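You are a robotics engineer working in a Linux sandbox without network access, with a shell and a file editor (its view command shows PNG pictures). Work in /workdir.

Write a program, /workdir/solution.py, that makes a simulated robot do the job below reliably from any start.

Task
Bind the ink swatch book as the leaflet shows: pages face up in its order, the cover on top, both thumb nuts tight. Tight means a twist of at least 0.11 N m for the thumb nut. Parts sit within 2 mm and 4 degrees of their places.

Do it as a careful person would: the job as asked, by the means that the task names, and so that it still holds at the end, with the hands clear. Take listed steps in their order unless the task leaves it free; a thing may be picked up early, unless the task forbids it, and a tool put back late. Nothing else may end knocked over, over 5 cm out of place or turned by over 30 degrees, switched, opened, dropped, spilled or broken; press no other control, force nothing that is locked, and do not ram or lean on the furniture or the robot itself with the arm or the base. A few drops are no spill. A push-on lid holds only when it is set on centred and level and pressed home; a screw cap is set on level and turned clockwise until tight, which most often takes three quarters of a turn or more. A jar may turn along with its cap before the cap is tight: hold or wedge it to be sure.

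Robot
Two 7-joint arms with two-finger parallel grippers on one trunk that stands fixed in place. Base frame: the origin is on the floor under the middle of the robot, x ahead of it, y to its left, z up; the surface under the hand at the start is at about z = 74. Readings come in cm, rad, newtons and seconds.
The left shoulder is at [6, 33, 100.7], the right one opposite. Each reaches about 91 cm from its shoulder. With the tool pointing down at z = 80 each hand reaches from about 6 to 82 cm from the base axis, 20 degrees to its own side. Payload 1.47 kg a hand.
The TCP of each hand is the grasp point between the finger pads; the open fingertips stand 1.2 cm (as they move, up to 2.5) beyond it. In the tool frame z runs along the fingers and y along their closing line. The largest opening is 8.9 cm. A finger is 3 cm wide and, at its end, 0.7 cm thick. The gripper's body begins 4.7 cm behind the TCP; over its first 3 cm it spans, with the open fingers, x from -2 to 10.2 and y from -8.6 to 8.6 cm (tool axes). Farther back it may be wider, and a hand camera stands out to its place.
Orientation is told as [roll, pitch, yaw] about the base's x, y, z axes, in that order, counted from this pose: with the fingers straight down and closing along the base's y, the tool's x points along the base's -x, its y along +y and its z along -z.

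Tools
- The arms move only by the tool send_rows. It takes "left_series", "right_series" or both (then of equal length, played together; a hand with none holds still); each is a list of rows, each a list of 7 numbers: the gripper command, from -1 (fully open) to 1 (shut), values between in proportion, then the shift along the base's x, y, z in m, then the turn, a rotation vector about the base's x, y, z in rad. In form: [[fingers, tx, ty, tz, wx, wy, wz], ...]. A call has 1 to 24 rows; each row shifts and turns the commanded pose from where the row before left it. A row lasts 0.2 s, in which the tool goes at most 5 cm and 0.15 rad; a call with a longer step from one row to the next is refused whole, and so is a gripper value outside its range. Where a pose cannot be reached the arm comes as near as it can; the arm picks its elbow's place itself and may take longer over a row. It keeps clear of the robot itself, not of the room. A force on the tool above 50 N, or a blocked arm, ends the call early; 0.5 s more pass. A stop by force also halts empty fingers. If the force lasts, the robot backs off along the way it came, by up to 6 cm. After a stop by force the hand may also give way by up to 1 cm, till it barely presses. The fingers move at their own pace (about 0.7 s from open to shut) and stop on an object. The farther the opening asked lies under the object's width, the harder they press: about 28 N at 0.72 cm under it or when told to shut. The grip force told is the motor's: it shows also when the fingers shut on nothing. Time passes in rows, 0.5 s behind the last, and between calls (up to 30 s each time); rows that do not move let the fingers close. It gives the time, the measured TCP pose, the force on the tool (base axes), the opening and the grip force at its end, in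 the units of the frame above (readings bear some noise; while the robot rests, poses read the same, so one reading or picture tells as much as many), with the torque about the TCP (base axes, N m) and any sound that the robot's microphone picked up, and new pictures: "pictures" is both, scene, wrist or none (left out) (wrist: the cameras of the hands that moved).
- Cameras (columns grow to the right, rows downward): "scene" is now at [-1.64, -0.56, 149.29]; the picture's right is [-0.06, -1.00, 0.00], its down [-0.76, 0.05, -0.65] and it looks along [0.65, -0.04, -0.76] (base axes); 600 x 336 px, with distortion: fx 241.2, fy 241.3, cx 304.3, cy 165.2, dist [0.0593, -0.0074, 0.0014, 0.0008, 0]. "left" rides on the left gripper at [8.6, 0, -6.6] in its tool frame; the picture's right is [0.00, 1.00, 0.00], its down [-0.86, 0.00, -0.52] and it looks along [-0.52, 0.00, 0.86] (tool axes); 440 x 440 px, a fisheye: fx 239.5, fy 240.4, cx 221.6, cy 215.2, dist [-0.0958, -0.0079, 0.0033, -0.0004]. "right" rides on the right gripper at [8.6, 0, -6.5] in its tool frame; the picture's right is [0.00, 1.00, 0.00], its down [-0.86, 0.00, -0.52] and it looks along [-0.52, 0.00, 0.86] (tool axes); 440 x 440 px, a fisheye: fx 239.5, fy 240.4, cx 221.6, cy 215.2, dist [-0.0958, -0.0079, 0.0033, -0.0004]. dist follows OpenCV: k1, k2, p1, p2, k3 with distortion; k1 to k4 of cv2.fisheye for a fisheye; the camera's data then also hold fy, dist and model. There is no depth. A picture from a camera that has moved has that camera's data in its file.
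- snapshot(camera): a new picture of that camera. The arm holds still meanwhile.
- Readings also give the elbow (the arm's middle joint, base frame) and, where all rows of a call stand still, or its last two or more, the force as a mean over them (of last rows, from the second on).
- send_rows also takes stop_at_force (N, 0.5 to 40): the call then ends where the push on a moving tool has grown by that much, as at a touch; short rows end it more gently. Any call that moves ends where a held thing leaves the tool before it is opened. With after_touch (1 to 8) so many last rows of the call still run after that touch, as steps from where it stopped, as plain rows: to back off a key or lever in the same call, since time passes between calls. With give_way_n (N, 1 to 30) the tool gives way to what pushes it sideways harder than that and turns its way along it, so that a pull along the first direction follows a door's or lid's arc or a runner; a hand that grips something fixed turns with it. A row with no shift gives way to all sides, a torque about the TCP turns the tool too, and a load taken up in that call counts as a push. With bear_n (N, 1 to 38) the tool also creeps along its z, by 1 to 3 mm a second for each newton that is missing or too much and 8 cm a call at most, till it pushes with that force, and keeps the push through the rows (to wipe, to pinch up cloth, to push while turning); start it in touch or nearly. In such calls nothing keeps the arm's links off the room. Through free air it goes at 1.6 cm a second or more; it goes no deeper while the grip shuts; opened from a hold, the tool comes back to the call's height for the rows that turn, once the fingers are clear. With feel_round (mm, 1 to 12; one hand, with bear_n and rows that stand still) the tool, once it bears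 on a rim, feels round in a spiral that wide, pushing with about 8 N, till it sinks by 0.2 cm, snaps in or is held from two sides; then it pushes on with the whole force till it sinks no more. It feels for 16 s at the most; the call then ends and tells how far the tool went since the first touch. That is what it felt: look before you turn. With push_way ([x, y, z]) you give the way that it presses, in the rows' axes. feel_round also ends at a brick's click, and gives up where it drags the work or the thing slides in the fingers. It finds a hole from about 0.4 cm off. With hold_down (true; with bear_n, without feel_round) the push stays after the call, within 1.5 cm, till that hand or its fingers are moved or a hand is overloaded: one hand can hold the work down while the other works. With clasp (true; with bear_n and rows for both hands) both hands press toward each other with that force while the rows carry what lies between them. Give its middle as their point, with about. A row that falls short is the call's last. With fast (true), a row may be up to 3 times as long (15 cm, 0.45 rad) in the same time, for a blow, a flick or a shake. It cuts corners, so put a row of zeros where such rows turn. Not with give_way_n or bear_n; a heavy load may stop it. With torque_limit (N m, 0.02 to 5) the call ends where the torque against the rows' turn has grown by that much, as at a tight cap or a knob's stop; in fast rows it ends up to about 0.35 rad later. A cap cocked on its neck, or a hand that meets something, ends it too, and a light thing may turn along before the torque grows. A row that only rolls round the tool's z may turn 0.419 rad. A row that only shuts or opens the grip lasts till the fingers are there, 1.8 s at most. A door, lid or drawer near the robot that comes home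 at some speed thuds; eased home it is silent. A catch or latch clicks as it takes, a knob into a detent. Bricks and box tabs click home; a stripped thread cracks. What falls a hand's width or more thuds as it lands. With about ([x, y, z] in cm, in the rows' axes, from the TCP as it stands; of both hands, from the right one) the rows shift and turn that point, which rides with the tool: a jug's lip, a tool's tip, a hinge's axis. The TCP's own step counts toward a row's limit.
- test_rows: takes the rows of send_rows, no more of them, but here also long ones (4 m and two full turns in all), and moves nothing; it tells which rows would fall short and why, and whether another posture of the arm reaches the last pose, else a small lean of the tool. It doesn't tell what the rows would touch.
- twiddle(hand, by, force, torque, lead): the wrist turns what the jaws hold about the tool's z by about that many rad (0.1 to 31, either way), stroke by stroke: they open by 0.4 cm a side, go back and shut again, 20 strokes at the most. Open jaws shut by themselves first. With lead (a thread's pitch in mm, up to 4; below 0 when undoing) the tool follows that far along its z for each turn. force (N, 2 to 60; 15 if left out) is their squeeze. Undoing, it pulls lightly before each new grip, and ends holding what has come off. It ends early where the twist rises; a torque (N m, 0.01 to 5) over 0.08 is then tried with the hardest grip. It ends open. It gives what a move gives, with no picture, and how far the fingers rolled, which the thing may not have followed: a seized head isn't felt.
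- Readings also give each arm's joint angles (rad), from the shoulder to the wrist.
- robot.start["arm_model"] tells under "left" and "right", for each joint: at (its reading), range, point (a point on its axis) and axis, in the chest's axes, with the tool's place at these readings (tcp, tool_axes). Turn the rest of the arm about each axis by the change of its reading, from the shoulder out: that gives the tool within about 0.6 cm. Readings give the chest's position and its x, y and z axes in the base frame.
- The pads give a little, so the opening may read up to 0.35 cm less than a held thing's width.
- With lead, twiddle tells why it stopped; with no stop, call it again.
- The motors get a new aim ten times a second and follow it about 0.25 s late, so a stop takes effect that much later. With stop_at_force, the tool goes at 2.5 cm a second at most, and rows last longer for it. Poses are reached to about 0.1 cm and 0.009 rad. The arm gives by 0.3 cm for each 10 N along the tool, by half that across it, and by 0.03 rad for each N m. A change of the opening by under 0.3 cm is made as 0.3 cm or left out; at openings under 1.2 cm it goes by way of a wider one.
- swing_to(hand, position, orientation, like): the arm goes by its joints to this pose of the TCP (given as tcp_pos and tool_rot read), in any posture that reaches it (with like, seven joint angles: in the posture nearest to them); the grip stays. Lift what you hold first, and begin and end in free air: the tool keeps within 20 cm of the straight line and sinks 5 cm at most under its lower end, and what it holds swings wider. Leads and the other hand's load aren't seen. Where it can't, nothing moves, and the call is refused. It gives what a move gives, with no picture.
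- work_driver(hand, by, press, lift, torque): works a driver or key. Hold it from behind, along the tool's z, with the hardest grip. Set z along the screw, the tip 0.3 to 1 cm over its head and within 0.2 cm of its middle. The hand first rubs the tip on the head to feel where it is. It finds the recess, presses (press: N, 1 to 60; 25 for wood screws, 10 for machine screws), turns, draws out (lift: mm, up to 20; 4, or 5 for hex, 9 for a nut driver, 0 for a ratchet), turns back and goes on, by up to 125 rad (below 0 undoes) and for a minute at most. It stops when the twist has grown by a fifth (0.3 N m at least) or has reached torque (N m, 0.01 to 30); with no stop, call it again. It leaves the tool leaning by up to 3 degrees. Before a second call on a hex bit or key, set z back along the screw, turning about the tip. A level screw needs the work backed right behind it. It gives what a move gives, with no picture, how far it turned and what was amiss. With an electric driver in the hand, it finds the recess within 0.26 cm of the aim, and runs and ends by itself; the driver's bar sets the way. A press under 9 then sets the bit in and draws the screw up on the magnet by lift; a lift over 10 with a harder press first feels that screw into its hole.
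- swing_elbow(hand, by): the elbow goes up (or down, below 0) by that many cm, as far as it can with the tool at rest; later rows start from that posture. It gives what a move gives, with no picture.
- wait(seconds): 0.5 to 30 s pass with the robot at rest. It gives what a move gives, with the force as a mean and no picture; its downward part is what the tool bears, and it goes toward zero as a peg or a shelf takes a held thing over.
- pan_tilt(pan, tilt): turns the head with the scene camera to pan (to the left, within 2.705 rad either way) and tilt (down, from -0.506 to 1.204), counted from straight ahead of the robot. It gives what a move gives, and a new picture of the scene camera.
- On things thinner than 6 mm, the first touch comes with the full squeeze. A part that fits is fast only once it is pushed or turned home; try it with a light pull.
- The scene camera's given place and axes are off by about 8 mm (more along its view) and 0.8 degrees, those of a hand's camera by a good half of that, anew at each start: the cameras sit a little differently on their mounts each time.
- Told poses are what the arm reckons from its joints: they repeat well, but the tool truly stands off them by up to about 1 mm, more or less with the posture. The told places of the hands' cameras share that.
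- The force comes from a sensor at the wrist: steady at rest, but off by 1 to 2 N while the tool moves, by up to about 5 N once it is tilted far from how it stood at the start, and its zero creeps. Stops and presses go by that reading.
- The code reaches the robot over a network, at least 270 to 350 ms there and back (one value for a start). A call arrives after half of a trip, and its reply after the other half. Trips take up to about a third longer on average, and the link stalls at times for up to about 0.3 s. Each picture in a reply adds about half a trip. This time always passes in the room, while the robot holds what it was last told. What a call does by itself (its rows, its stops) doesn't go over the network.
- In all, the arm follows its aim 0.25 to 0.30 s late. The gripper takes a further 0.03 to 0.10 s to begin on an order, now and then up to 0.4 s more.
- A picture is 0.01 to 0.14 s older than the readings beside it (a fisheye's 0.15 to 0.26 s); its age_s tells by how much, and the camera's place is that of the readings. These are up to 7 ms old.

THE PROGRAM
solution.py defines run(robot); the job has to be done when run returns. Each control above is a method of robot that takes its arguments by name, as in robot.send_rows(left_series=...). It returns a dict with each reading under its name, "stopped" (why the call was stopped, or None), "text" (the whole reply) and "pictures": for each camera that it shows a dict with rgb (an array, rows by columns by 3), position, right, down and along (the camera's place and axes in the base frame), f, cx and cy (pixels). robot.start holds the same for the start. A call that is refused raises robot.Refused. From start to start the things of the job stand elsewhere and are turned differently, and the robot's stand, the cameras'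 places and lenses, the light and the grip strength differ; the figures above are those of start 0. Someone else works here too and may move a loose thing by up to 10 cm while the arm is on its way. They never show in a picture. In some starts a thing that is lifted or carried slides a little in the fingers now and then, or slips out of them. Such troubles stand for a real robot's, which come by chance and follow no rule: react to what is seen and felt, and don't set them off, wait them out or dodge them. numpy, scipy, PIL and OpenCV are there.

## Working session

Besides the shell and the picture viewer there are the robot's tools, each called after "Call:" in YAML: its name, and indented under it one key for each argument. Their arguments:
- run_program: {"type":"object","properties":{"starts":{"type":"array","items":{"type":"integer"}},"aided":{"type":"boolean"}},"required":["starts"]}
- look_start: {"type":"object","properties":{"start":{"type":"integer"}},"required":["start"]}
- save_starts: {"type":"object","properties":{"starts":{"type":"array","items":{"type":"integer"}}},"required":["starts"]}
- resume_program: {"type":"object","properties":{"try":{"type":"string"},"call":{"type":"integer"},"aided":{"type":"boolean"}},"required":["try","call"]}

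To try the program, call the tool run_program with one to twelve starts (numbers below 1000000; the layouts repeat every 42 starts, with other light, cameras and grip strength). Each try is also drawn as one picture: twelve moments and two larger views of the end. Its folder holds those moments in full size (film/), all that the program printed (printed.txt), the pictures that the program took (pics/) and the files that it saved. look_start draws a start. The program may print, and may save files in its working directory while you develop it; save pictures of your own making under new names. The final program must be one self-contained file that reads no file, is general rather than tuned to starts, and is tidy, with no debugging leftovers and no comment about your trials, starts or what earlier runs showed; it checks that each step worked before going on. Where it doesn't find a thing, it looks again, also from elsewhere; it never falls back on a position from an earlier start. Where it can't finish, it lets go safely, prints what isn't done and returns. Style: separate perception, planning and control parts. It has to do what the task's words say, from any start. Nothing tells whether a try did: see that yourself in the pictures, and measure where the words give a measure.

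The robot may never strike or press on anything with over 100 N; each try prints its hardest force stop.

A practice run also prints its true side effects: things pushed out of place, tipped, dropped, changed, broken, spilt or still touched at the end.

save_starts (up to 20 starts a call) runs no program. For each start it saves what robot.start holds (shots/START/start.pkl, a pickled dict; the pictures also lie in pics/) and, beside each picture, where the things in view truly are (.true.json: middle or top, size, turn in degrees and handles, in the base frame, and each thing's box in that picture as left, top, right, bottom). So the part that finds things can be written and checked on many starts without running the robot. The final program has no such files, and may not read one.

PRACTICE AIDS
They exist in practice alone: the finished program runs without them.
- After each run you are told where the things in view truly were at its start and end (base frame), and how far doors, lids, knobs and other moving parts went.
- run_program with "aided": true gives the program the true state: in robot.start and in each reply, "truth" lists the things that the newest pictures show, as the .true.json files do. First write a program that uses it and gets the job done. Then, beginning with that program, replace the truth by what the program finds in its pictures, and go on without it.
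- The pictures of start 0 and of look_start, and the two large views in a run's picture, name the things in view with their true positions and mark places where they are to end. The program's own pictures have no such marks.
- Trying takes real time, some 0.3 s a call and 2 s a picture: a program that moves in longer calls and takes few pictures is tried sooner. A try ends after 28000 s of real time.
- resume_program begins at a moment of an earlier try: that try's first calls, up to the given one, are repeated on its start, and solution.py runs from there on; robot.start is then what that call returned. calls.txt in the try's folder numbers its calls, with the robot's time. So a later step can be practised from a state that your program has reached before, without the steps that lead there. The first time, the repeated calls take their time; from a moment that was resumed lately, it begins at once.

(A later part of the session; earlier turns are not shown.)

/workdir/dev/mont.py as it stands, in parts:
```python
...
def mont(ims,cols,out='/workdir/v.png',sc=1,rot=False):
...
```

View /workdir/v.png

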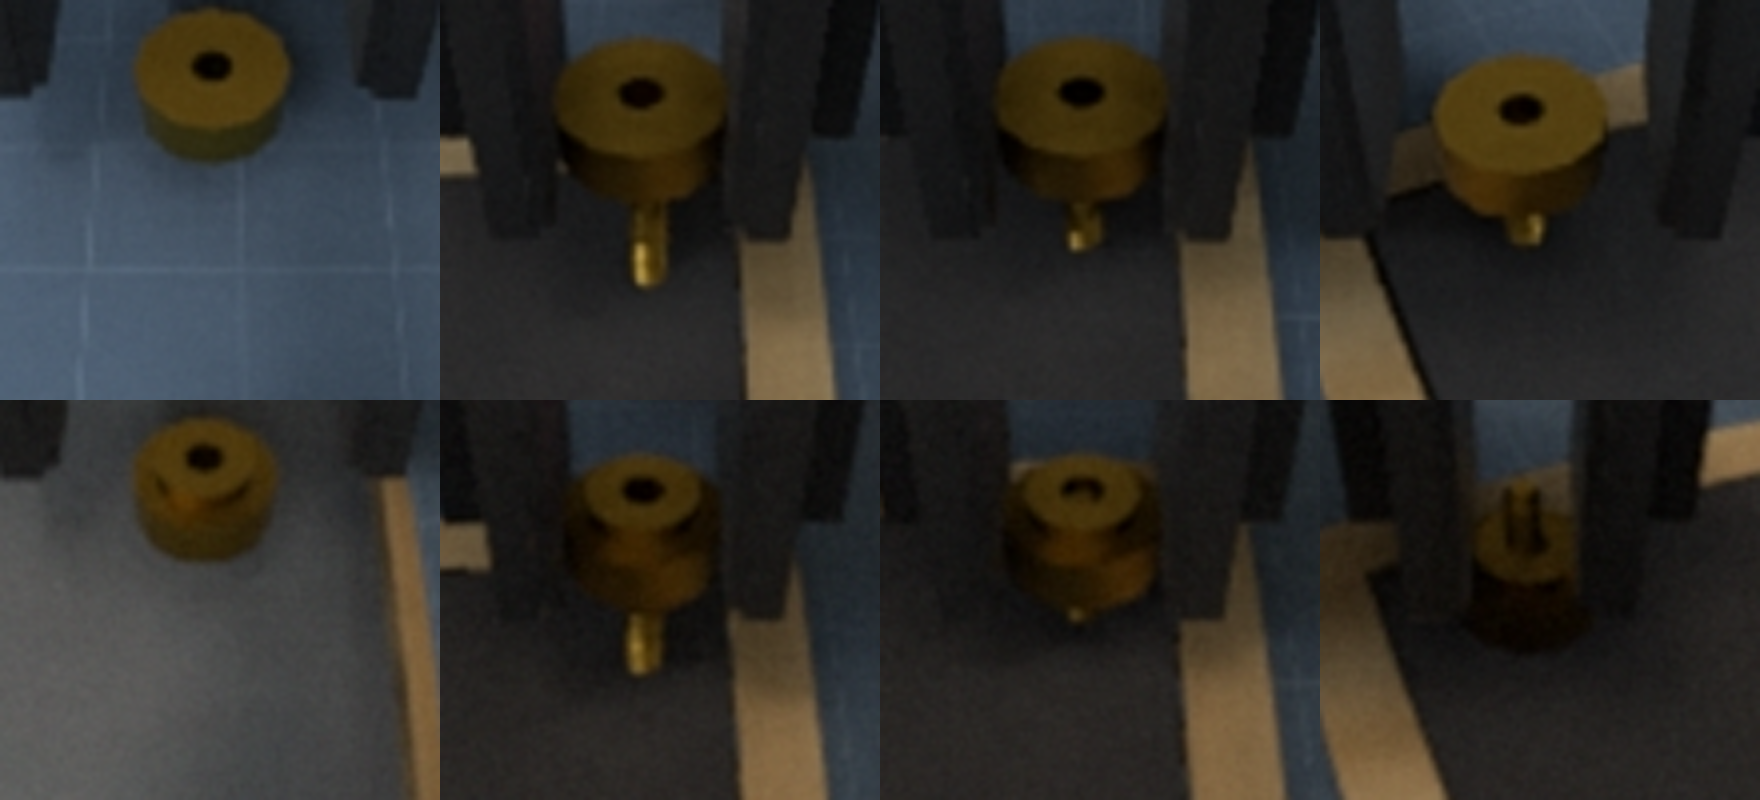

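```bash
cd /workdir/dev && cat > rec.py <<'E'


# ---- development only: recording proxy
import pickle as _pk, time as _tm
class _Rec:
    def __init__(s, robot):
        s._r = robot; s.start = robot.start; s.Refused = robot.Refused; s.log = [('start', {}, robot.start)]; s.notes = []
    def __getattr__(s, name):
        def call(**kw):
            try: o = getattr(s._r, name)(**kw)
            except s.Refused as e:
                s.log.append((name, kw, {'refused': str(e)})); raise
            s.log.append((name, kw, o)); return o
        return call
    def note(s, *a): s.notes.append((len(s.log) - 1,) + a)
    def save(s): _pk.dump((s.log, s.notes), open('log.pkl', 'wb'))
E
cat > collect.py <<'E'
import numpy as np, cv2
from scipy.spatial.transform import Rotation
DOWN=np.diag([-1.,1,-1])
def rot(v): return Rotation.from_rotvec(v).as_matrix()
def rotvec(m): return Rotation.from_matrix(m).as_rotvec()
def pose(p,R=np.eye(3)):
    T=np.eye(4);T[:3,:3]=R;T[:3,3]=p;return T
def tool(p,yaw,lean=0.): return pose(p,rot([0,0,yaw])@rot([0,lean,0])@DOWN)
class Arm:
    def __init__(s,robot,name):
        s.robot=robot;s.name=name;s.side=1 if name=='left' else -1;s.read=robot.start;s.aim=s.pose();s.opening=8.87
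        s.shoulder=np.array([6,33*s.side,100.7])
    def pose(s): return pose(s.read[s.name+'_tcp_pos'],Rotation.from_euler('xyz',s.read[s.name+'_tool_rot']).as_matrix()@DOWN)
    def stretch(s,T):
        d=(s.shoulder-T[:3,3])@T[:3,:3]; return np.hypot(np.hypot(d[0],d[1])-7.6,d[2]+24.7)
    def split(s,T):
        x,y,z,w=Rotation.from_matrix(T[:3,:3]@DOWN).as_quat()
        yaw=s.side*((s.side*2*np.arctan2(z,w)+.4)%(2*np.pi)-.4)
        return np.r_[T[:3,3],rotvec(T[:3,:3]@DOWN@rot([0,0,-yaw]))[:2],yaw]
    def pull(s,T):
        T=T.copy()
        while s.stretch(T)>63.3:
            d=(s.shoulder-T[:3,3])[:2];T[:2,3]+=.3*d/np.linalg.norm(d)
        return T
    def move(s,T,step=4.5):
        a,b=s.split(s.aim),s.split(T)
        n=int(max(1,np.ceil(np.linalg.norm((b-a)[:3])/step),np.ceil(np.linalg.norm((b-a)[3:])/.13)))
        rows=[];prev=s.aim
        for k in range(1,n+1):
            c=a+(b-a)*k/n;P=pose(c[:3],rot([c[3],c[4],0])@rot([0,0,c[5]])@DOWN)
            rows.append([float(v) for v in [1-2*s.opening/8.87,*(P[:3,3]-prev[:3,3])/100,*rotvec(P[:3,:3]@prev[:3,:3].T)]]);prev=P
        for k in range(0,n,24): s.read=s.robot.send_rows(**{s.name+'_series':rows[k:k+24]})
        s.aim=T;P=s.pose()
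        if s.read['stopped'] or np.linalg.norm(P[:3,3]-T[:3,3])>.3 or np.linalg.norm(rotvec(P[:3,:3]@T[:3,:3].T))>.03:
            print('short',s.name,b.round(2),s.read['stopped'],[l for l in s.read['text'].split('\n') if 'reach' in l]);s.aim=P
    def look(s,tag): 
        o=s.robot.snapshot(camera=s.name); s.robot.note(tag,s.name,s.pose(),s.read[s.name+'_joint angles']); return o
def run(robot):
    robot=_Rec(robot)
    try:
        A=[Arm(robot,n) for n in ('left','right')]
        T={}
        for a in A:
            a.move(tool([48,24*a.side,100],.3*a.side)); o=a.look('home')
            for t in o['truth']: T[t['name'],tuple(t['centre'])]=t
        F=[np.array(t['centre'])+[11.55,18,-.6] for t in T.values() if t['name'].startswith('gold')][0]
        nuts=[np.array(t['centre']) for t in T.values() if t['name']=='thumb nut']
        A[1].move(tool([38,-36,102],-.3))
        for a in A:
            s=a.side
            for tag,off,h,lean in [('leaf',[-4,0,19],.3,-.6),('cal',[0,0,8],.5,0),('cal',[0,0,7.5],1.57,-.4),('cal',[0,0,7.5],1.57,.5),('cal',[0,0,8],2.7,0),('cal',[0,0,8],3.8,.3),('over',[0,15,17],1.57,0),('over',[1,17,17],.3,0)]:
                a.move(a.pull(tool(F+np.array(off)*[1,s,1],h*s,lean))); a.look(tag)
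            for n in nuts:
                if (n[1]>0)==(s>0):
                    for h in ((.4,1.8,3.2) if n[0]<F[0]+4 else (.3,1.2)):
                        a.move(a.pull(tool([n[0]+2*np.cos(h*s),n[1]+2*np.sin(h*s),79.6],h*s))); o=a.look('nut')
                        n=min([np.array(t['centre']) for t in o['truth'] if t['name']=='thumb nut']+[n+99],key=lambda c:np.linalg.norm(c-n))
                        if n[2]>99: n=n-99
            if s>0: a.move(tool([38,36*s,102],.3*s))
    finally: robot.save()
E
cat collect.py rec.py > ../solution.py
```

```text
(no output)
```

Call:
run_program:
  starts: [2,9,10,14,26,29,33,35,37,41,38,13]
  aided: true

```text
start 2: the program ran to its end; ended at 93 s after 50 calls; force stops 0; side effects: none; picture: runs/008_start2/film.png
truly, at the start (base frame, cm): green swatch page middle [67.1, -17.5, 75.8], turned -90.0 degrees; gold swatch page middle [51.9, -17.5, 75.8], turned -90.0 degrees; red swatch page middle [67.7, 18.5, 75.8], turned -90.0 degrees; blue swatch page middle [60.0, -17.5, 75.8], turned -90.0 degrees; swatch book cover middle [60.3, 18.5, 75.8], turned -90.0 degrees; thumb nut middle [49.6, 19.1, 75.4], turned 166.0 degrees; thumb nut middle [46.6, 8.1, 75.0], turned -92.0 degrees; binding board middle [61.5, 0.5, 74.8], turned -90.0 degrees; binding plate middle [63.4, 0.5, 76.1], turned -90.0 degrees
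truly, at the end (base frame, cm): green swatch page middle [67.1, -17.5, 75.8], turned -90.0 degrees; gold swatch page middle [51.9, -17.5, 75.8], turned -90.0 degrees; red swatch page middle [67.7, 18.5, 75.8], turned -90.0 degrees; blue swatch page middle [60.0, -17.5, 75.8], turned -90.0 degrees; swatch book cover middle [60.3, 18.5, 75.8], turned -90.0 degrees; thumb nut middle [49.6, 19.1, 75.4], turned 166.0 degrees; thumb nut middle [46.6, 8.1, 75.0], turned -92.0 degrees; binding plate middle [63.4, 0.5, 76.1], turned -90.0 degrees; binding board middle [61.5, 0.5, 74.8], turned -90.0 degrees; swatch book leaflet middle [87.3, 10.8, 87.3], turned -91.0 degrees

start 9: the program ran to its end; ended at 74 s after 48 calls; force stops 0; side effects: none; picture: runs/008_start9/film.png
truly, at the start (base frame, cm): green swatch page middle [67.1, -22.5, 75.8], turned -90.0 degrees; gold swatch page middle [51.9, -22.5, 75.8], turned -90.0 degrees; red swatch page middle [67.7, 13.5, 75.8], turned -90.0 degrees; blue swatch page middle [60.0, -22.5, 75.8], turned -90.0 degrees; swatch book cover middle [60.3, 13.5, 75.8], turned -90.0 degrees; thumb nut middle [69.0, 23.7, 75.0], turned -176.0 degrees; thumb nut middle [55.9, -13.3, 75.4], turned 93.0 degrees; binding board middle [61.5, -4.5, 74.8], turned -90.0 degrees; binding plate middle [63.5, -4.5, 76.1], turned -90.0 degrees
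truly, at the end (base frame, cm): green swatch page middle [67.1, -22.5, 75.8], turned -90.0 degrees; gold swatch page middle [51.9, -22.5, 75.8], turned -90.0 degrees; red swatch page middle [67.7, 13.5, 75.8], turned -90.0 degrees; blue swatch page middle [60.0, -22.5, 75.8], turned -90.0 degrees; swatch book cover middle [60.3, 13.5, 75.8], turned -90.0 degrees; thumb nut middle [69.0, 23.7, 75.0], turned -176.0 degrees; thumb nut middle [55.9, -13.3, 75.4], turned 93.0 degrees; binding board middle [61.5, -4.5, 74.8], turned -90.0 degrees; binding plate middle [63.5, -4.5, 76.1], turned -90.0 degrees; swatch book leaflet middle [87.6, -8.5, 87.3], turned -89.0 degrees
short right [63.45 -4.5  82.7  -0.4  -0.   -1.57] None ['right hand out of reach, approached as far as the arm can: row 7 (row 7: joint 1 at its end (1 is at the shoulder); short by 0.1 cm and 0.105 rad)']

start 10: the program ran to its end; ended at 87 s after 50 calls; force stops 0; side effects: none; picture: runs/008_start10/film.png
truly, at the start (base frame, cm): green swatch page middle [72.1, -27.5, 75.8], turned -90.0 degrees; gold swatch page middle [56.9, -27.5, 75.8], turned -90.0 degrees; red swatch page middle [72.7, 8.5, 75.8], turned -90.0 degrees; blue swatch page middle [65.0, -27.5, 75.8], turned -90.0 degrees; swatch book cover middle [65.3, 8.5, 75.8], turned -90.0 degrees; thumb nut middle [51.8, -1.6, 74.9], turned 77.0 degrees; thumb nut middle [50.5, 14.8, 74.5], turned 142.0 degrees; binding board middle [66.5, -9.5, 74.8], turned -90.0 degrees; binding plate middle [68.5, -9.5, 76.1], turned -90.0 degrees
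truly, at the end (base frame, cm): gold swatch page middle [56.9, -27.5, 75.8], turned -90.0 degrees; red swatch page middle [72.7, 8.5, 75.8], turned -90.0 degrees; swatch book cover middle [65.3, 8.5, 75.8], turned -90.0 degrees; thumb nut middle [51.8, -1.6, 74.9], turned 77.0 degrees; thumb nut middle [50.5, 14.8, 74.5], turned 142.0 degrees; binding board middle [66.5, -9.5, 74.8], turned -90.0 degrees; binding plate middle [68.5, -9.5, 76.1], turned -90.0 degrees; swatch book leaflet middle [92.9, -9.0, 87.3], turned -92.0 degrees

start 14: the program ran to its end; ended at 89 s after 48 calls; force stops 0; side effects: none; picture: runs/008_start14/film.png
truly, at the start (base frame, cm): green swatch page middle [67.1, -17.5, 75.8], turned -90.0 degrees; gold swatch page middle [51.9, -17.5, 75.8], turned -90.0 degrees; red swatch page middle [67.7, 18.5, 75.8], turned -90.0 degrees; blue swatch page middle [60.0, -17.5, 75.8], turned -90.0 degrees; swatch book cover middle [60.3, 18.5, 75.8], turned -90.0 degrees; thumb nut middle [50.9, 7.3, 75.4], turned -22.0 degrees; thumb nut middle [76.5, 23.6, 75.0], turned 92.0 degrees; binding board middle [61.5, 0.5, 74.8], turned -90.0 degrees; binding plate middle [63.4, 0.5, 76.1], turned -90.0 degrees; swatch book leaflet middle [88.6, -5.1, 87.3], turned -91.0 degrees
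truly, at the end (base frame, cm): green swatch page middle [67.1, -17.5, 75.8], turned -90.0 degrees; gold swatch page middle [51.9, -17.5, 75.8], turned -90.0 degrees; red swatch page middle [67.7, 18.5, 75.8], turned -90.0 degrees; blue swatch page middle [60.0, -17.5, 75.8], turned -90.0 degrees; swatch book cover middle [60.3, 18.5, 75.8], turned -90.0 degrees; thumb nut middle [54.0, -0.9, 75.4], turned -20.0 degrees; thumb nut middle [76.5, 23.6, 75.0], turned 92.0 degrees; binding plate middle [63.4, 0.5, 76.1], turned -90.0 degrees; binding board middle [61.5, 0.5, 74.8], turned -90.0 degrees; swatch book leaflet middle [88.6, -5.1, 87.3], turned -91.0 degrees

start 26: the program ran to its end; ended at 83 s after 48 calls; force stops 0; side effects: none; picture: runs/008_start26/film.png
truly, at the start (base frame, cm): green swatch page middle [67.1, -17.5, 75.8], turned -90.0 degrees; gold swatch page middle [51.9, -17.5, 75.8], turned -90.0 degrees; red swatch page middle [67.7, 18.5, 75.8], turned -90.0 degrees; blue swatch page middle [60.0, -17.5, 75.8], turned -90.0 degrees; swatch book cover middle [60.3, 18.5, 75.8], turned -90.0 degrees; thumb nut middle [72.8, 25.8, 75.4], turned 56.0 degrees; thumb nut middle [45.0, 18.9, 74.5], turned -135.0 degrees; binding board middle [61.5, 0.5, 74.8], turned -90.0 degrees; binding plate middle [63.4, 0.5, 76.1], turned -90.0 degrees
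truly, at the end (base frame, cm): green swatch page middle [67.1, -17.5, 75.8], turned -90.0 degrees; gold swatch page middle [51.9, -17.5, 75.8], turned -90.0 degrees; red swatch page middle [67.7, 18.5, 75.8], turned -90.0 degrees; blue swatch page middle [60.0, -17.5, 75.8], turned -90.0 degrees; swatch book cover middle [60.3, 18.5, 75.8], turned -90.0 degrees; thumb nut middle [73.1, 20.3, 75.4], turned 59.0 degrees; thumb nut middle [45.0, 18.9, 74.5], turned -135.0 degrees; binding plate middle [63.4, 0.5, 76.1], turned -90.0 degrees; binding board middle [61.5, 0.5, 74.8], turned -90.0 degrees; swatch book leaflet middle [89.3, 1.9, 87.3], turned -91.0 degrees

start 29: the program ran to its end; ended at 64 s after 51 calls; force stops 0; side effects: none; picture: runs/008_start29/film.png
truly, at the start (base frame, cm): green swatch page middle [67.1, -7.5, 75.8], turned -90.0 degrees; gold swatch page middle [51.9, -7.5, 75.8], turned -90.0 degrees; red swatch page middle [67.7, 28.5, 75.8], turned -90.0 degrees; blue swatch page middle [60.0, -7.5, 75.8], turned -90.0 degrees; swatch book cover middle [60.3, 28.5, 75.8], turned -90.0 degrees; thumb nut middle [46.4, 7.8, 75.0], turned 92.0 degrees; thumb nut middle [57.2, 9.9, 75.4], turned 102.0 degrees; binding board middle [61.5, 10.5, 74.8], turned -90.0 degrees; binding plate middle [63.5, 10.5, 76.1], turned -90.0 degrees
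truly, at the end (base frame, cm): green swatch page middle [67.1, -7.5, 75.8], turned -90.0 degrees; gold swatch page middle [51.9, -7.5, 75.8], turned -90.0 degrees; red swatch page middle [67.7, 28.5, 75.8], turned -90.0 degrees; blue swatch page middle [60.0, -7.5, 75.8], turned -90.0 degrees; swatch book cover middle [60.3, 28.5, 75.8], turned -90.0 degrees; thumb nut middle [46.4, 7.8, 75.0], turned 92.0 degrees; thumb nut middle [57.2, 9.9, 75.4], turned 102.0 degrees; binding plate middle [63.5, 10.5, 76.1], turned -90.0 degrees; binding board middle [61.5, 10.5, 74.8], turned -90.0 degrees; swatch book leaflet middle [89.3, 7.1, 87.3], turned -90.0 degrees
is at the shoulder); short by 0.6 cm and 0.017 rad)']
short left [63.45 10.5  83.2   0.    0.    0.5 ] None ['left hand out of reach, approached as far as the arm can: row 1 (row 1: joint 7 at its end (1 is at the shoulder); short by 2.3 cm and 0.087 rad)']
short left [63.45 10.5  82.7   0.4  -0.    1.57] None ['left hand out of reach, approached as far as the arm can: row 1 (row 1: joint 7 at its end (1 is at the shoulder); short by 1.2 cm and 0.122 rad)']
short left [63.45 10.5  82.7  -0.5   0.    1.57] None ['left hand out of reach, approached as far as the arm can: row 1 (row 1: joint 7 at its end (1 is at the shoulder); short by 1.0 cm and 0.122 rad)']
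short left [63.45 10.5  83.2   0.    0.    2.7 ] None ['left hand out of reach, approached as far as the arm can: row 1 (row 1: joint 7 at its end (1 is at the shoulder); short by 0.7 cm and 0.122 rad)']
short left [63.45 10.5  83.2   0.18 -0.24  3.8 ] None ['left hand out of reach, approached as far as the arm can: row 1 (row 1: joint 7 at its end (1 is at the shoulder); short by 0.5 cm and 0.122 rad)']
short left [63.45 25.5  92.2   0.    0.    1.57] None ['left hand out of reach, approached as far as the arm can: row 1 (row 1: joint 7 at its end (1 is at the shoulder); short by 1.3 cm and 0.122 rad)']
short left [48.24  8.58 79.6   0.    0.    0.4 ] None ['left hand out of reach, approached as far as the arm can: row 5 (row 5: joint 7 at its end (1 is at the shoulder); short by 1.0 cm and 0.0 rad)']
short left [45.95  9.75 79.6   0.    0.    1.8 ] None ['left hand out of reach, approached as far as the arm can: row 1 (row 1: joint 7 at its end (1 is at the shoulder); short by 0.8 cm and 0.122 rad)']
short left [44.4   7.68 79.6   0.    0.    3.2 ] None ['left hand out of reach, approached as far as the arm can: row 1 (row 1: joint 7 at its end (1 is at the shoulder); short by 0.5 cm and 0.122 rad)']
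short left [59.04 10.68 79.6   0.    0.    0.4 ] None ['left hand out of reach, approached as far as the arm can: row 1 (row 1: joint 7 at its end (1 is at the shoulder); short by 3.9 cm and 0.017 rad)']
short left [56.75 11.85 79.6   0.    0.    1.8 ] None ['left hand out of reach, approached as far as the arm can: row 1 (row 1: joint 7 at its end (1 is at the shoulder); short by 0.5 cm and 0.122 rad)']
short left [55.2   9.78 79.6   0.    0.    3.2 ] None ['left hand out of reach, approached as far as the arm can: row 1 (row 1: joint 7 at its end (1 is at the shoulder); short by 0.3 cm and 0.122 rad)']

start 33: the program ran to its end; ended at 91 s after 50 calls; force stops 0; side effects: none; picture: runs/008_start33/film.png
truly, at the start (base frame, cm): green swatch page middle [67.1, -17.5, 75.8], turned -90.0 degrees; gold swatch page middle [51.9, -17.5, 75.8], turned -90.0 degrees; red swatch page middle [67.7, 18.5, 75.8], turned -90.0 degrees; blue swatch page middle [60.0, -17.5, 75.8], turned -90.0 degrees; swatch book cover middle [60.3, 18.5, 75.8], turned -90.0 degrees; thumb nut middle [58.1, 28.4, 75.0], turned -1.0 degrees; thumb nut middle [46.8, 8.5, 75.0], turned -162.0 degrees; binding board middle [61.5, 0.5, 74.8], turned -90.0 degrees; binding plate middle [63.5, 0.5, 76.1], turned -90.0 degrees
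truly, at the end (base frame, cm): green swatch page middle [67.1, -17.5, 75.8], turned -90.0 degrees; gold swatch page middle [51.9, -17.5, 75.8], turned -90.0 degrees; red swatch page middle [67.7, 18.5, 75.8], turned -90.0 degrees; blue swatch page middle [60.0, -17.5, 75.8], turned -90.0 degrees; swatch book cover middle [60.3, 18.5, 75.8], turned -90.0 degrees; thumb nut middle [58.1, 28.4, 75.0], turned -1.0 degrees; thumb nut middle [46.8, 8.5, 75.0], turned -162.0 degrees; binding plate middle [63.5, 0.5, 76.1], turned -90.0 degrees; binding board middle [61.5, 0.5, 74.8], turned -90.0 degrees; swatch book leaflet middle [89.1, -4.2, 87.3], turned -89.0 degrees

start 35: the program ran to its end; ended at 51 s after 52 calls; force stops 0; side effects: none; picture: runs/008_start35/film.png
truly, at the start (base frame, cm): green swatch page middle [67.1, -17.5, 75.8], turned -90.0 degrees; gold swatch page middle [51.9, -17.5, 75.8], turned -90.0 degrees; red swatch page middle [67.7, 18.5, 75.8], turned -90.0 degrees; blue swatch page middle [60.0, -17.5, 75.8], turned -90.0 degrees; swatch book cover middle [60.3, 18.5, 75.8], turned -90.0 degrees; thumb nut middle [46.6, -0.3, 74.8], turned 73.0 degrees; thumb nut middle [55.3, 5.7, 75.4], turned 91.0 degrees
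truly, at the end (base frame, cm): green swatch page middle [67.1, -17.5, 75.8], turned -90.0 degrees; gold swatch page middle [51.9, -17.5, 75.8], turned -90.0 degrees; red swatch page middle [67.7, 18.5, 75.8], turned -90.0 degrees; blue swatch page middle [60.0, -17.5, 75.8], turned -90.0 degrees; swatch book cover middle [60.3, 18.5, 75.8], turned -90.0 degrees; thumb nut middle [46.6, -0.3, 74.8], turned 73.0 degrees; thumb nut middle [55.3, 5.7, 75.4], turned 91.0 degrees; binding board middle [61.5, 0.5, 74.8], turned -90.0 degrees; binding plate middle [63.5, 0.5, 76.1], turned -90.0 degrees; swatch book leaflet middle [89.0, 3.1, 87.3], turned -92.0 degrees
ached as far as the arm can: row 1 (row 1: joint 7 at its end (1 is at the shoulder); short by 1.4 cm and 0.122 rad)']
short left [53.3   5.58 79.6   0.    0.    3.2 ] None ['left hand out of reach, approached as far as the arm can: row 1 (row 1: joint 7 at its end (1 is at the shoulder); short by 0.8 cm and 0.122 rad)']
short right [59.45  0.5  94.2  -0.18 -0.57 -0.3 ] None ['right hand out of reach, approached as far as the arm can: row 5 (row 5: the arm would meet the other arm; short by 0.9 cm and 0.017 rad)']
short right [63.45  0.5  83.2   0.    0.   -0.5 ] None ['right hand out of reach, approached as far as the arm can: row 1 (row 1: the arm would meet the other arm; short by 4.1 cm and 0.052 rad)']
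short right [62.15 -0.26 82.7  -0.4  -0.   -1.57] None ['right hand out of reach, approached as far as the arm can: row 1 (row 1: the arm would meet the other arm; short by 2.5 cm and 0.122 rad)']
short right [63.45  0.5  82.7   0.5   0.   -1.57] None ['right hand out of reach, approached as far as the arm can: row 1 (row 1: the arm would meet the other arm; short by 2.6 cm and 0.14 rad)']
short right [63.45  0.5  83.2   0.    0.   -2.7 ] None ['right hand out of reach, approached as far as the arm can: row 1 (row 1: the arm would meet the other arm; short by 1.5 cm and 0.122 rad)']
short right [63.45  0.5  83.2  -0.18 -0.24 -3.8 ] None ['right hand out of reach, approached as far as the arm can: row 1 (row 1: the arm would meet the other arm; short by 1.1 cm and 0.122 rad)']
short right [ 63.45 -14.5   92.2    0.     0.    -1.57] None ['right hand out of reach, approached as far as the arm can: row 1 (row 1: the arm would meet the other arm; short by 1.5 cm and 0.122 rad)']
short right [ 64.45 -16.5   92.2    0.     0.    -0.3 ] None ['right hand out of reach, approached as far as the arm can: row 3 (row 3: the arm would meet the other arm; short by 3.9 cm and 0.07 rad)']
short right [48.44 -1.08 79.6   0.    0.   -0.4 ] None ['right hand out of reach, approached as far as the arm can: row 1 (row 1: the arm would meet the other arm; short by 4.0 cm and 0.035 rad)']
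short right [46.15 -2.25 79.6   0.    0.   -1.8 ] None ['right hand out of reach, approached as far as the arm can: row 1 (row 1: the arm would meet the other arm; short by 2.0 cm and 0.122 rad)']
short right [44.6  -0.18 79.6   0.    0.   -3.2 ] None ['right hand out of reach, approached as far as the arm can: row 1 (row 1: the arm would meet the other arm; short by 1.1 cm and 0.122 rad)']

start 37: the program ran to its end; ended at 69 s after 51 calls; force stops 0; side effects: none; picture: runs/008_start37/film.png
truly, at the start (base frame, cm): green swatch page middle [72.1, -7.5, 75.8], turned -90.0 degrees; gold swatch page middle [56.9, -7.5, 75.8], turned -90.0 degrees; red swatch page middle [72.7, 28.5, 75.8], turned -90.0 degrees; blue swatch page middle [65.0, -7.5, 75.8], turned -90.0 degrees; swatch book cover middle [65.3, 28.5, 75.8], turned -90.0 degrees; thumb nut middle [66.6, 39.1, 74.5], turned -113.0 degrees; thumb nut middle [51.5, 35.3, 75.0], turned 94.0 degrees; binding board middle [66.5, 10.5, 74.8], turned -90.0 degrees; binding plate middle [68.5, 10.5, 76.1], turned -90.0 degrees; swatch book leaflet middle [94.2, 6.0, 87.3], turned -90.0 degrees
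truly, at the end (base frame, cm): green swatch page middle [72.1, -7.5, 75.8], turned -90.0 degrees; gold swatch page middle [56.9, -7.5, 75.8], turned -90.0 degrees; red swatch page middle [72.7, 28.5, 75.8], turned -90.0 degrees; blue swatch page middle [65.0, -7.5, 75.8], turned -90.0 degrees; swatch book cover middle [65.3, 28.5, 75.8], turned -90.0 degrees; thumb nut middle [66.6, 39.1, 74.5], turned -113.0 degrees; thumb nut middle [51.5, 35.3, 75.0], turned 94.0 degrees; binding plate middle [68.5, 10.5, 76.1], turned -90.0 degrees; binding board middle [66.5, 10.5, 74.8], turned -90.0 degrees; swatch book leaflet middle [94.2, 6.0, 87.3], turned -90.0 degrees
short left [64.45 10.5  94.2   0.18 -0.57  0.3 ] None ['left hand out of reach, approached as far as the arm can: row 4 (row 4: joint 7 at its end (1 is at the shoulder); short by 1.4 cm and 0.035 rad)']
short left [68.45 10.5  83.2   0.    0.    0.5 ] None ['left hand out of reach, approached as far as the arm can: row 1 (row 1: joint 7 at its end (1 is at the shoulder); short by 3.0 cm and 0.087 rad)']
short left [68.45 10.5  82.7   0.4  -0.    1.57] None ['left hand out of reach, approached as far as the arm can: row 1 (row 1: joint 7 at its end (1 is at the shoulder); short by 1.4 cm and 0.122 rad)']
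short left [68.45 10.5  82.7  -0.5   0.    1.57] None ['left hand out of reach, approached as far as the arm can: row 1 (row 1: joint 7 at its end (1 is at the shoulder); short by 1.3 cm and 0.122 rad)']
short left [68.45 10.5  83.2   0.    0.    2.7 ] None ['left hand out of reach, approached as far as the arm can: row 1 (row 1: joint 7 at its end (1 is at the shoulder); short by 0.8 cm and 0.122 rad)']
short left [68.45 10.5  83.2   0.18 -0.24  3.8 ] None ['left hand out of reach, approached as far as the arm can: row 1 (row 1: joint 7 at its end (1 is at the shoulder); short by 0.5 cm and 0.122 rad)']
short left [68.45 25.5  92.2   0.    0.    1.57] None ['left hand out of reach, approached as far as the arm can: row 1 (row 1: joint 7 at its end (1 is at the shoulder); short by 1.3 cm and 0.122 rad)']
short left [66.15 41.05 79.6   0.    0.    1.8 ] None ['left hand out of reach, approached as far as the arm can: row 3 (row 3: joint 7 at its end (1 is at the shoulder); short by 0.2 cm and 0.122 rad)']
short left [64.6  38.98 79.6   0.    0.    3.2 ] None ['left hand out of reach, approached as far as the arm can: row 1 (row 1: joint 7 at its end (1 is at the shoulder); short by 0.2 cm and 0.122 rad)']
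short left [51.05 37.25 79.6   0.    0.    1.8 ] None ['left hand out of reach, approached as far as the arm can: row 4 (row 4: joint 7 at its end (1 is at the shoulder); short by 0.1 cm and 0.052 rad)']
short left [49.5  35.18 79.6   0.    0.    3.2 ] None ['left hand out of reach, approached as far as the arm can: row 1 (row 1: joint 7 at its end (1 is at the shoulder); short by 0.2 cm and 0.122 rad)']

start 41: the program ran to its end; ended at 88 s after 50 calls; force stops 0; side effects: none; picture: runs/008_start41/film.png
truly, at the start (base frame, cm): green swatch page middle [77.1, -27.5, 75.8], turned -90.0 degrees; gold swatch page middle [61.9, -27.5, 75.8], turned -90.0 degrees; red swatch page middle [77.7, 8.5, 75.8], turned -90.0 degrees; blue swatch page middle [70.0, -27.5, 75.8], turned -90.0 degrees; swatch book cover middle [70.3, 8.5, 75.8], turned -90.0 degrees; thumb nut middle [67.8, -4.3, 75.4], turned -78.0 degrees; thumb nut middle [59.6, -1.2, 75.4], turned -13.0 degrees; binding board middle [71.5, -9.5, 74.8], turned -90.0 degrees; binding plate middle [73.5, -9.5, 76.1], turned -90.0 degrees
truly, at the end (base frame, cm): green swatch page middle [77.1, -27.5, 75.8], turned -90.0 degrees; gold swatch page middle [61.9, -27.5, 75.8], turned -90.0 degrees; red swatch page middle [77.7, 8.5, 75.8], turned -90.0 degrees; blue swatch page middle [70.0, -27.5, 75.8], turned -90.0 degrees; swatch book cover middle [70.3, 8.5, 75.8], turned -90.0 degrees; thumb nut middle [64.2, 2.2, 75.4], turned -45.0 degrees; thumb nut middle [59.6, -1.2, 75.4], turned -13.0 degrees; binding board middle [71.5, -9.5, 74.8], turned -90.0 degrees; binding plate middle [73.5, -9.5, 76.1], turned -90.0 degrees; swatch book leaflet middle [97.9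, -9.2, 87.3], turned -89.0 degrees

start 38: the program ran to its end; ended at 86 s after 50 calls; force stops 0; side effects: none; picture: runs/008_start38/film.png
truly, at the start (base frame, cm): green swatch page middle [67.1, -12.5, 75.8], turned -90.0 degrees; gold swatch page middle [51.9, -12.5, 75.8], turned -90.0 degrees; red swatch page middle [67.7, 23.5, 75.8], turned -90.0 degrees; blue swatch page middle [60.0, -12.5, 75.8], turned -90.0 degrees; swatch book cover middle [60.3, 23.5, 75.8], turned -90.0 degrees; thumb nut middle [46.4, 7.7, 74.5], turned -116.0 degrees; thumb nut middle [51.2, 3.2, 75.4], turned -63.0 degrees; binding board middle [61.5, 5.5, 74.8], turned -90.0 degrees; binding plate middle [63.4, 5.5, 76.1], turned -90.0 degrees
truly, at the end (base frame, cm): green swatch page middle [67.1, -12.5, 75.8], turned -90.0 degrees; gold swatch page middle [51.9, -12.5, 75.8], turned -90.0 degrees; red swatch page middle [67.7, 23.5, 75.8], turned -90.0 degrees; blue swatch page middle [60.0, -12.5, 75.8], turned -90.0 degrees; swatch book cover middle [60.3, 23.5, 75.8], turned -90.0 degrees; thumb nut middle [46.4, 7.7, 74.5], turned -116.0 degrees; thumb nut middle [51.2, 3.2, 75.4], turned -63.0 degrees; binding plate middle [63.4, 5.5, 76.1], turned -90.0 degrees; binding board middle [61.5, 5.5, 74.8], turned -90.0 degrees; swatch book leaflet middle [89.1, 8.9, 87.3], turned -92.0 degrees

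start 13: the program ran to its end; ended at 79 s after 51 calls; force stops 0; side effects: none; picture: runs/008_start13/film.png
truly, at the start (base frame, cm): green swatch page middle [72.1, -27.5, 75.8], turned -90.0 degrees; gold swatch page middle [56.9, -27.5, 75.8], turned -90.0 degrees; red swatch page middle [72.7, 8.5, 75.8], turned -90.0 degrees; blue swatch page middle [65.0, -27.5, 75.8], turned -90.0 degrees; swatch book cover middle [65.3, 8.5, 75.8], turned -90.0 degrees; thumb nut middle [59.6, 5.3, 75.4], turned -142.0 degrees; thumb nut middle [61.3, 19.1, 74.5], turned -22.0 degrees
truly, at the end (base frame, cm): green swatch page middle [72.1, -27.5, 75.8], turned -90.0 degrees; gold swatch page middle [56.9, -27.5, 75.8], turned -90.0 degrees; red swatch page middle [72.7, 8.5, 75.8], turned -90.0 degrees; blue swatch page middle [65.0, -27.5, 75.8], turned -90.0 degrees; swatch book cover middle [65.3, 8.5, 75.8], turned -90.0 degrees; thumb nut middle [59.6, 5.3, 75.4], turned -142.0 degrees; thumb nut middle [61.3, 19.1, 74.5], turned -22.0 degrees; binding plate middle [68.5, -9.5, 76.1], turned -90.0 degrees; binding board middle [66.5, -9.5, 74.8], turned -90.0 degrees; swatch book leaflet middle [93.3, -10.2, 87.3], turned -93.0 degrees
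short right [64.45 -9.5  94.2  -0.18 -0.57 -0.3 ] None ['right hand out of reach, approached as far as the arm can: row 8 (row 8: joint 7 at its end (1 is at the shoulder); short by 2.5 cm and 0.035 rad)']
short right [68.45 -9.5  83.2   0.    0.   -0.5 ] None ['right hand out of reach, approached as far as the arm can: row 1 (row 1: joint 7 at its end (1 is at the shoulder); short by 2.9 cm and 0.105 rad)']
short right [68.17 -9.61 82.7  -0.4  -0.   -1.57] None ['right hand out of reach, approached as far as the arm can: row 1 (row 1: joint 7 at its end (1 is at the shoulder); short by 1.4 cm and 0.122 rad)']
short right [68.45 -9.5  82.7   0.5   0.   -1.57] None ['right hand out of reach, approached as far as the arm can: row 1 (row 1: joint 7 at its end (1 is at the shoulder); short by 1.3 cm and 0.14 rad)']
short right [68.45 -9.5  83.2   0.    0.   -2.7 ] None ['right hand out of reach, approached as far as the arm can: row 1 (row 1: joint 7 at its end (1 is at the shoulder); short by 0.8 cm and 0.122 rad)']
short right [68.45 -9.5  83.2  -0.18 -0.24 -3.8 ] None ['right hand out of reach, approached as far as the arm can: row 1 (row 1: joint 7 at its end (1 is at the shoulder); short by 0.6 cm and 0.122 rad)']
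short right [ 68.45 -24.5   92.2    0.     0.    -1.57] None ['right hand out of reach, approached as far as the arm can: row 1 (row 1: joint 7 at its end (1 is at the shoulder); short by 1.2 cm and 0.122 rad)']
```

```bash
cd /workdir/dev; python3 -c "
import pickle,numpy as np
np.set_printoptions(precision=2,suppress=True,linewidth=150)
for s,h,n in ((29,'left',3),(35,'left',3),(13,'right',3),(9,'right',6),(10,'left',15)):
    log,notes=pickle.load(open(f'../runs/008_start{s}/log.pkl','rb'))
    print(s,h,log[0][2][h+'_joint angles'])
    for k in [k for k in notes if k[2]==h][:n]: print('  ',k[1],k[3][:3,3],np.array(k[4]))
J={'left':[],'right':[]}
for s in range(46):
    st=pickle.load(open(f'../shots/{s}/start.pkl','rb'))
    for h in J: J[h].append(st[h+'_joint angles'])
for h in J: print(h,np.min(J[h],0),np.max(J[h],0))
"
```

```text
29 left [-0.641, -0.229, 0.414, 1.909, 0.091, 1.442, 2.894]
   home [47.99 24.04 99.88] [-1.37 -0.79  1.22  2.06  0.73  1.46  3.06]
   leaf [56.79 13.67 95.48] [-1.53 -1.77  1.1   2.04  1.58  1.62  3.06]
   cal [57.16 13.32 94.36] [-1.59 -1.83  1.06  2.02  1.65  1.72  3.06]
35 left [-0.538, -0.264, -0.269, 2.199, -0.073, 1.199, 2.375]
   home [48.01 24.01 99.97] [-1.37 -0.79  1.22  2.05  0.73  1.46  3.06]
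   leaf [53.73 12.23 97.09] [-1.6  -1.74  0.99  1.97  1.53  1.87  3.06]
   cal [53.84 12.22 97.  ] [-1.62 -1.76  0.97  1.97  1.56  1.9   3.06]
13 right [-0.916, -0.269, 0.143, 2.108, 0.04, 1.299, 2.354]
   home [ 47.99 -24.09 100.06] [-1.37 -0.78  1.21  2.06  0.73  1.46  3.06]
   leaf [ 59.79 -14.21  95.55] [-1.57 -1.69  1.16  1.98  1.56  1.5   3.06]
   cal [ 59.93 -14.23  95.35] [-1.59 -1.72  1.14  1.97  1.58  1.54  3.06]
9 right [1.717, -0.756, -1.199, 2.044, -0.698, 1.463, -2.41]
   home [ 47.99 -24.02  99.99] [ 1.71 -0.66 -1.21  2.07 -0.62  1.38 -2.12]
   leaf [59.43 -4.51 94.18] [ 2.83 -0.51 -2.04  1.88 -1.2   1.02 -1.49]
   cal [63.44 -4.57 83.1 ] [ 2.96 -1.01 -2.12  1.35 -0.87  1.25 -1.75]
   cal [63.44 -4.77 82.76] [ 3.06 -1.41 -1.59  1.11 -1.55  1.84 -0.94]
   cal [63.46 -4.42 82.73] [ 2.55 -1.74 -1.39  1.57 -1.45  1.34 -0.63]
   cal [63.48 -4.54 83.31] [ 2.85 -1.43 -1.55  1.32 -1.44  1.62  0.59]
10 left [0.691, -0.279, -0.255, 2.089, -0.072, 1.325, -2.677]
   home [ 47.99  24.06 100.05] [ 0.59 -0.17 -0.35  2.11 -0.06  1.19 -2.58]
   leaf [64.51 -9.39 94.29] [ 0.92  0.72 -0.24  1.26 -0.45  0.92 -1.85]
   cal [64.23 -6.59 83.21] [ 0.59  1.03  0.02  0.87 -0.02  1.24 -2.04]
   cal [59.33 -3.24 82.67] [ 0.83  1.06 -0.27  0.85 -0.08  1.5  -0.89]
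   cal [68.49 -9.5  82.81] [ 0.45  1.05  0.08  0.96  0.46  0.95 -1.33]
   cal [64.29 -6.53 83.13] [ 0.74  1.04 -0.31  0.87  0.29  1.26  0.05]
   cal [65.99 -7.71 83.1 ] [ 0.94  1.14 -0.6   0.84  0.27  1.18  1.24]
   over [68.49  5.55 92.2 ] [ 0.48  0.86 -0.14  0.9   0.12  1.38 -1.21]
   over [69.56  7.61 92.17] [ 0.37  0.88  0.02  0.87 -0.02  1.4  -2.46]
   nut [52.42 15.75 79.57] [ 0.37  0.34 -0.02  2.14  0.01  0.66 -2.39]
   nut [50.11 16.94 79.59] [ 0.55  0.28 -0.2   2.24  0.1   0.62 -1.07]
   nut [48.58 14.84 79.58] [ 0.83  0.28 -0.42  2.27  0.2   0.62  0.32]
left [-1.39 -0.75 -1.7   1.68 -0.68  1.2  -2.78] [2.13 0.73 1.92 2.25 0.34 1.54 2.89]
right [-1.11 -0.76 -1.53  1.4  -0.73  1.15 -2.81] [1.99 0.67 1.58 2.17 0.1  1.58 2.54]
```

```bash
cd /workdir/dev; cat > data.py <<'E'
import pickle,glob,numpy as np
np.set_printoptions(precision=3,suppress=True,linewidth=170)
S8=[2,9,10,14,26,29,33,35,37,41,38,13]
def load(run,s): return pickle.load(open(f'/workdir/runs/{run:03d}_start{s}/log.pkl','rb'))
def shots(s,run=8):
    log,notes=load(run,s)
    return [dict(tag=n[1],hand=n[2],tool=n[3],pic=log[n[0]][2]['pictures'][n[2]],truth=log[n[0]][2]['truth']) for n in notes]
E
python3 -c "
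from data import *; from mont import *
ims=[]
for s in S8:
    ims.append([k for k in shots(s) if k['tag']=='home'][s%2]['pic']['rgb'])
for s in (2,10,33,41):
    ims.append([k for k in shots(s) if k['tag']=='leaf'][s%2]['pic']['rgb'])
mont(ims,4,rot=True)
"
```

```text
(no output)
```

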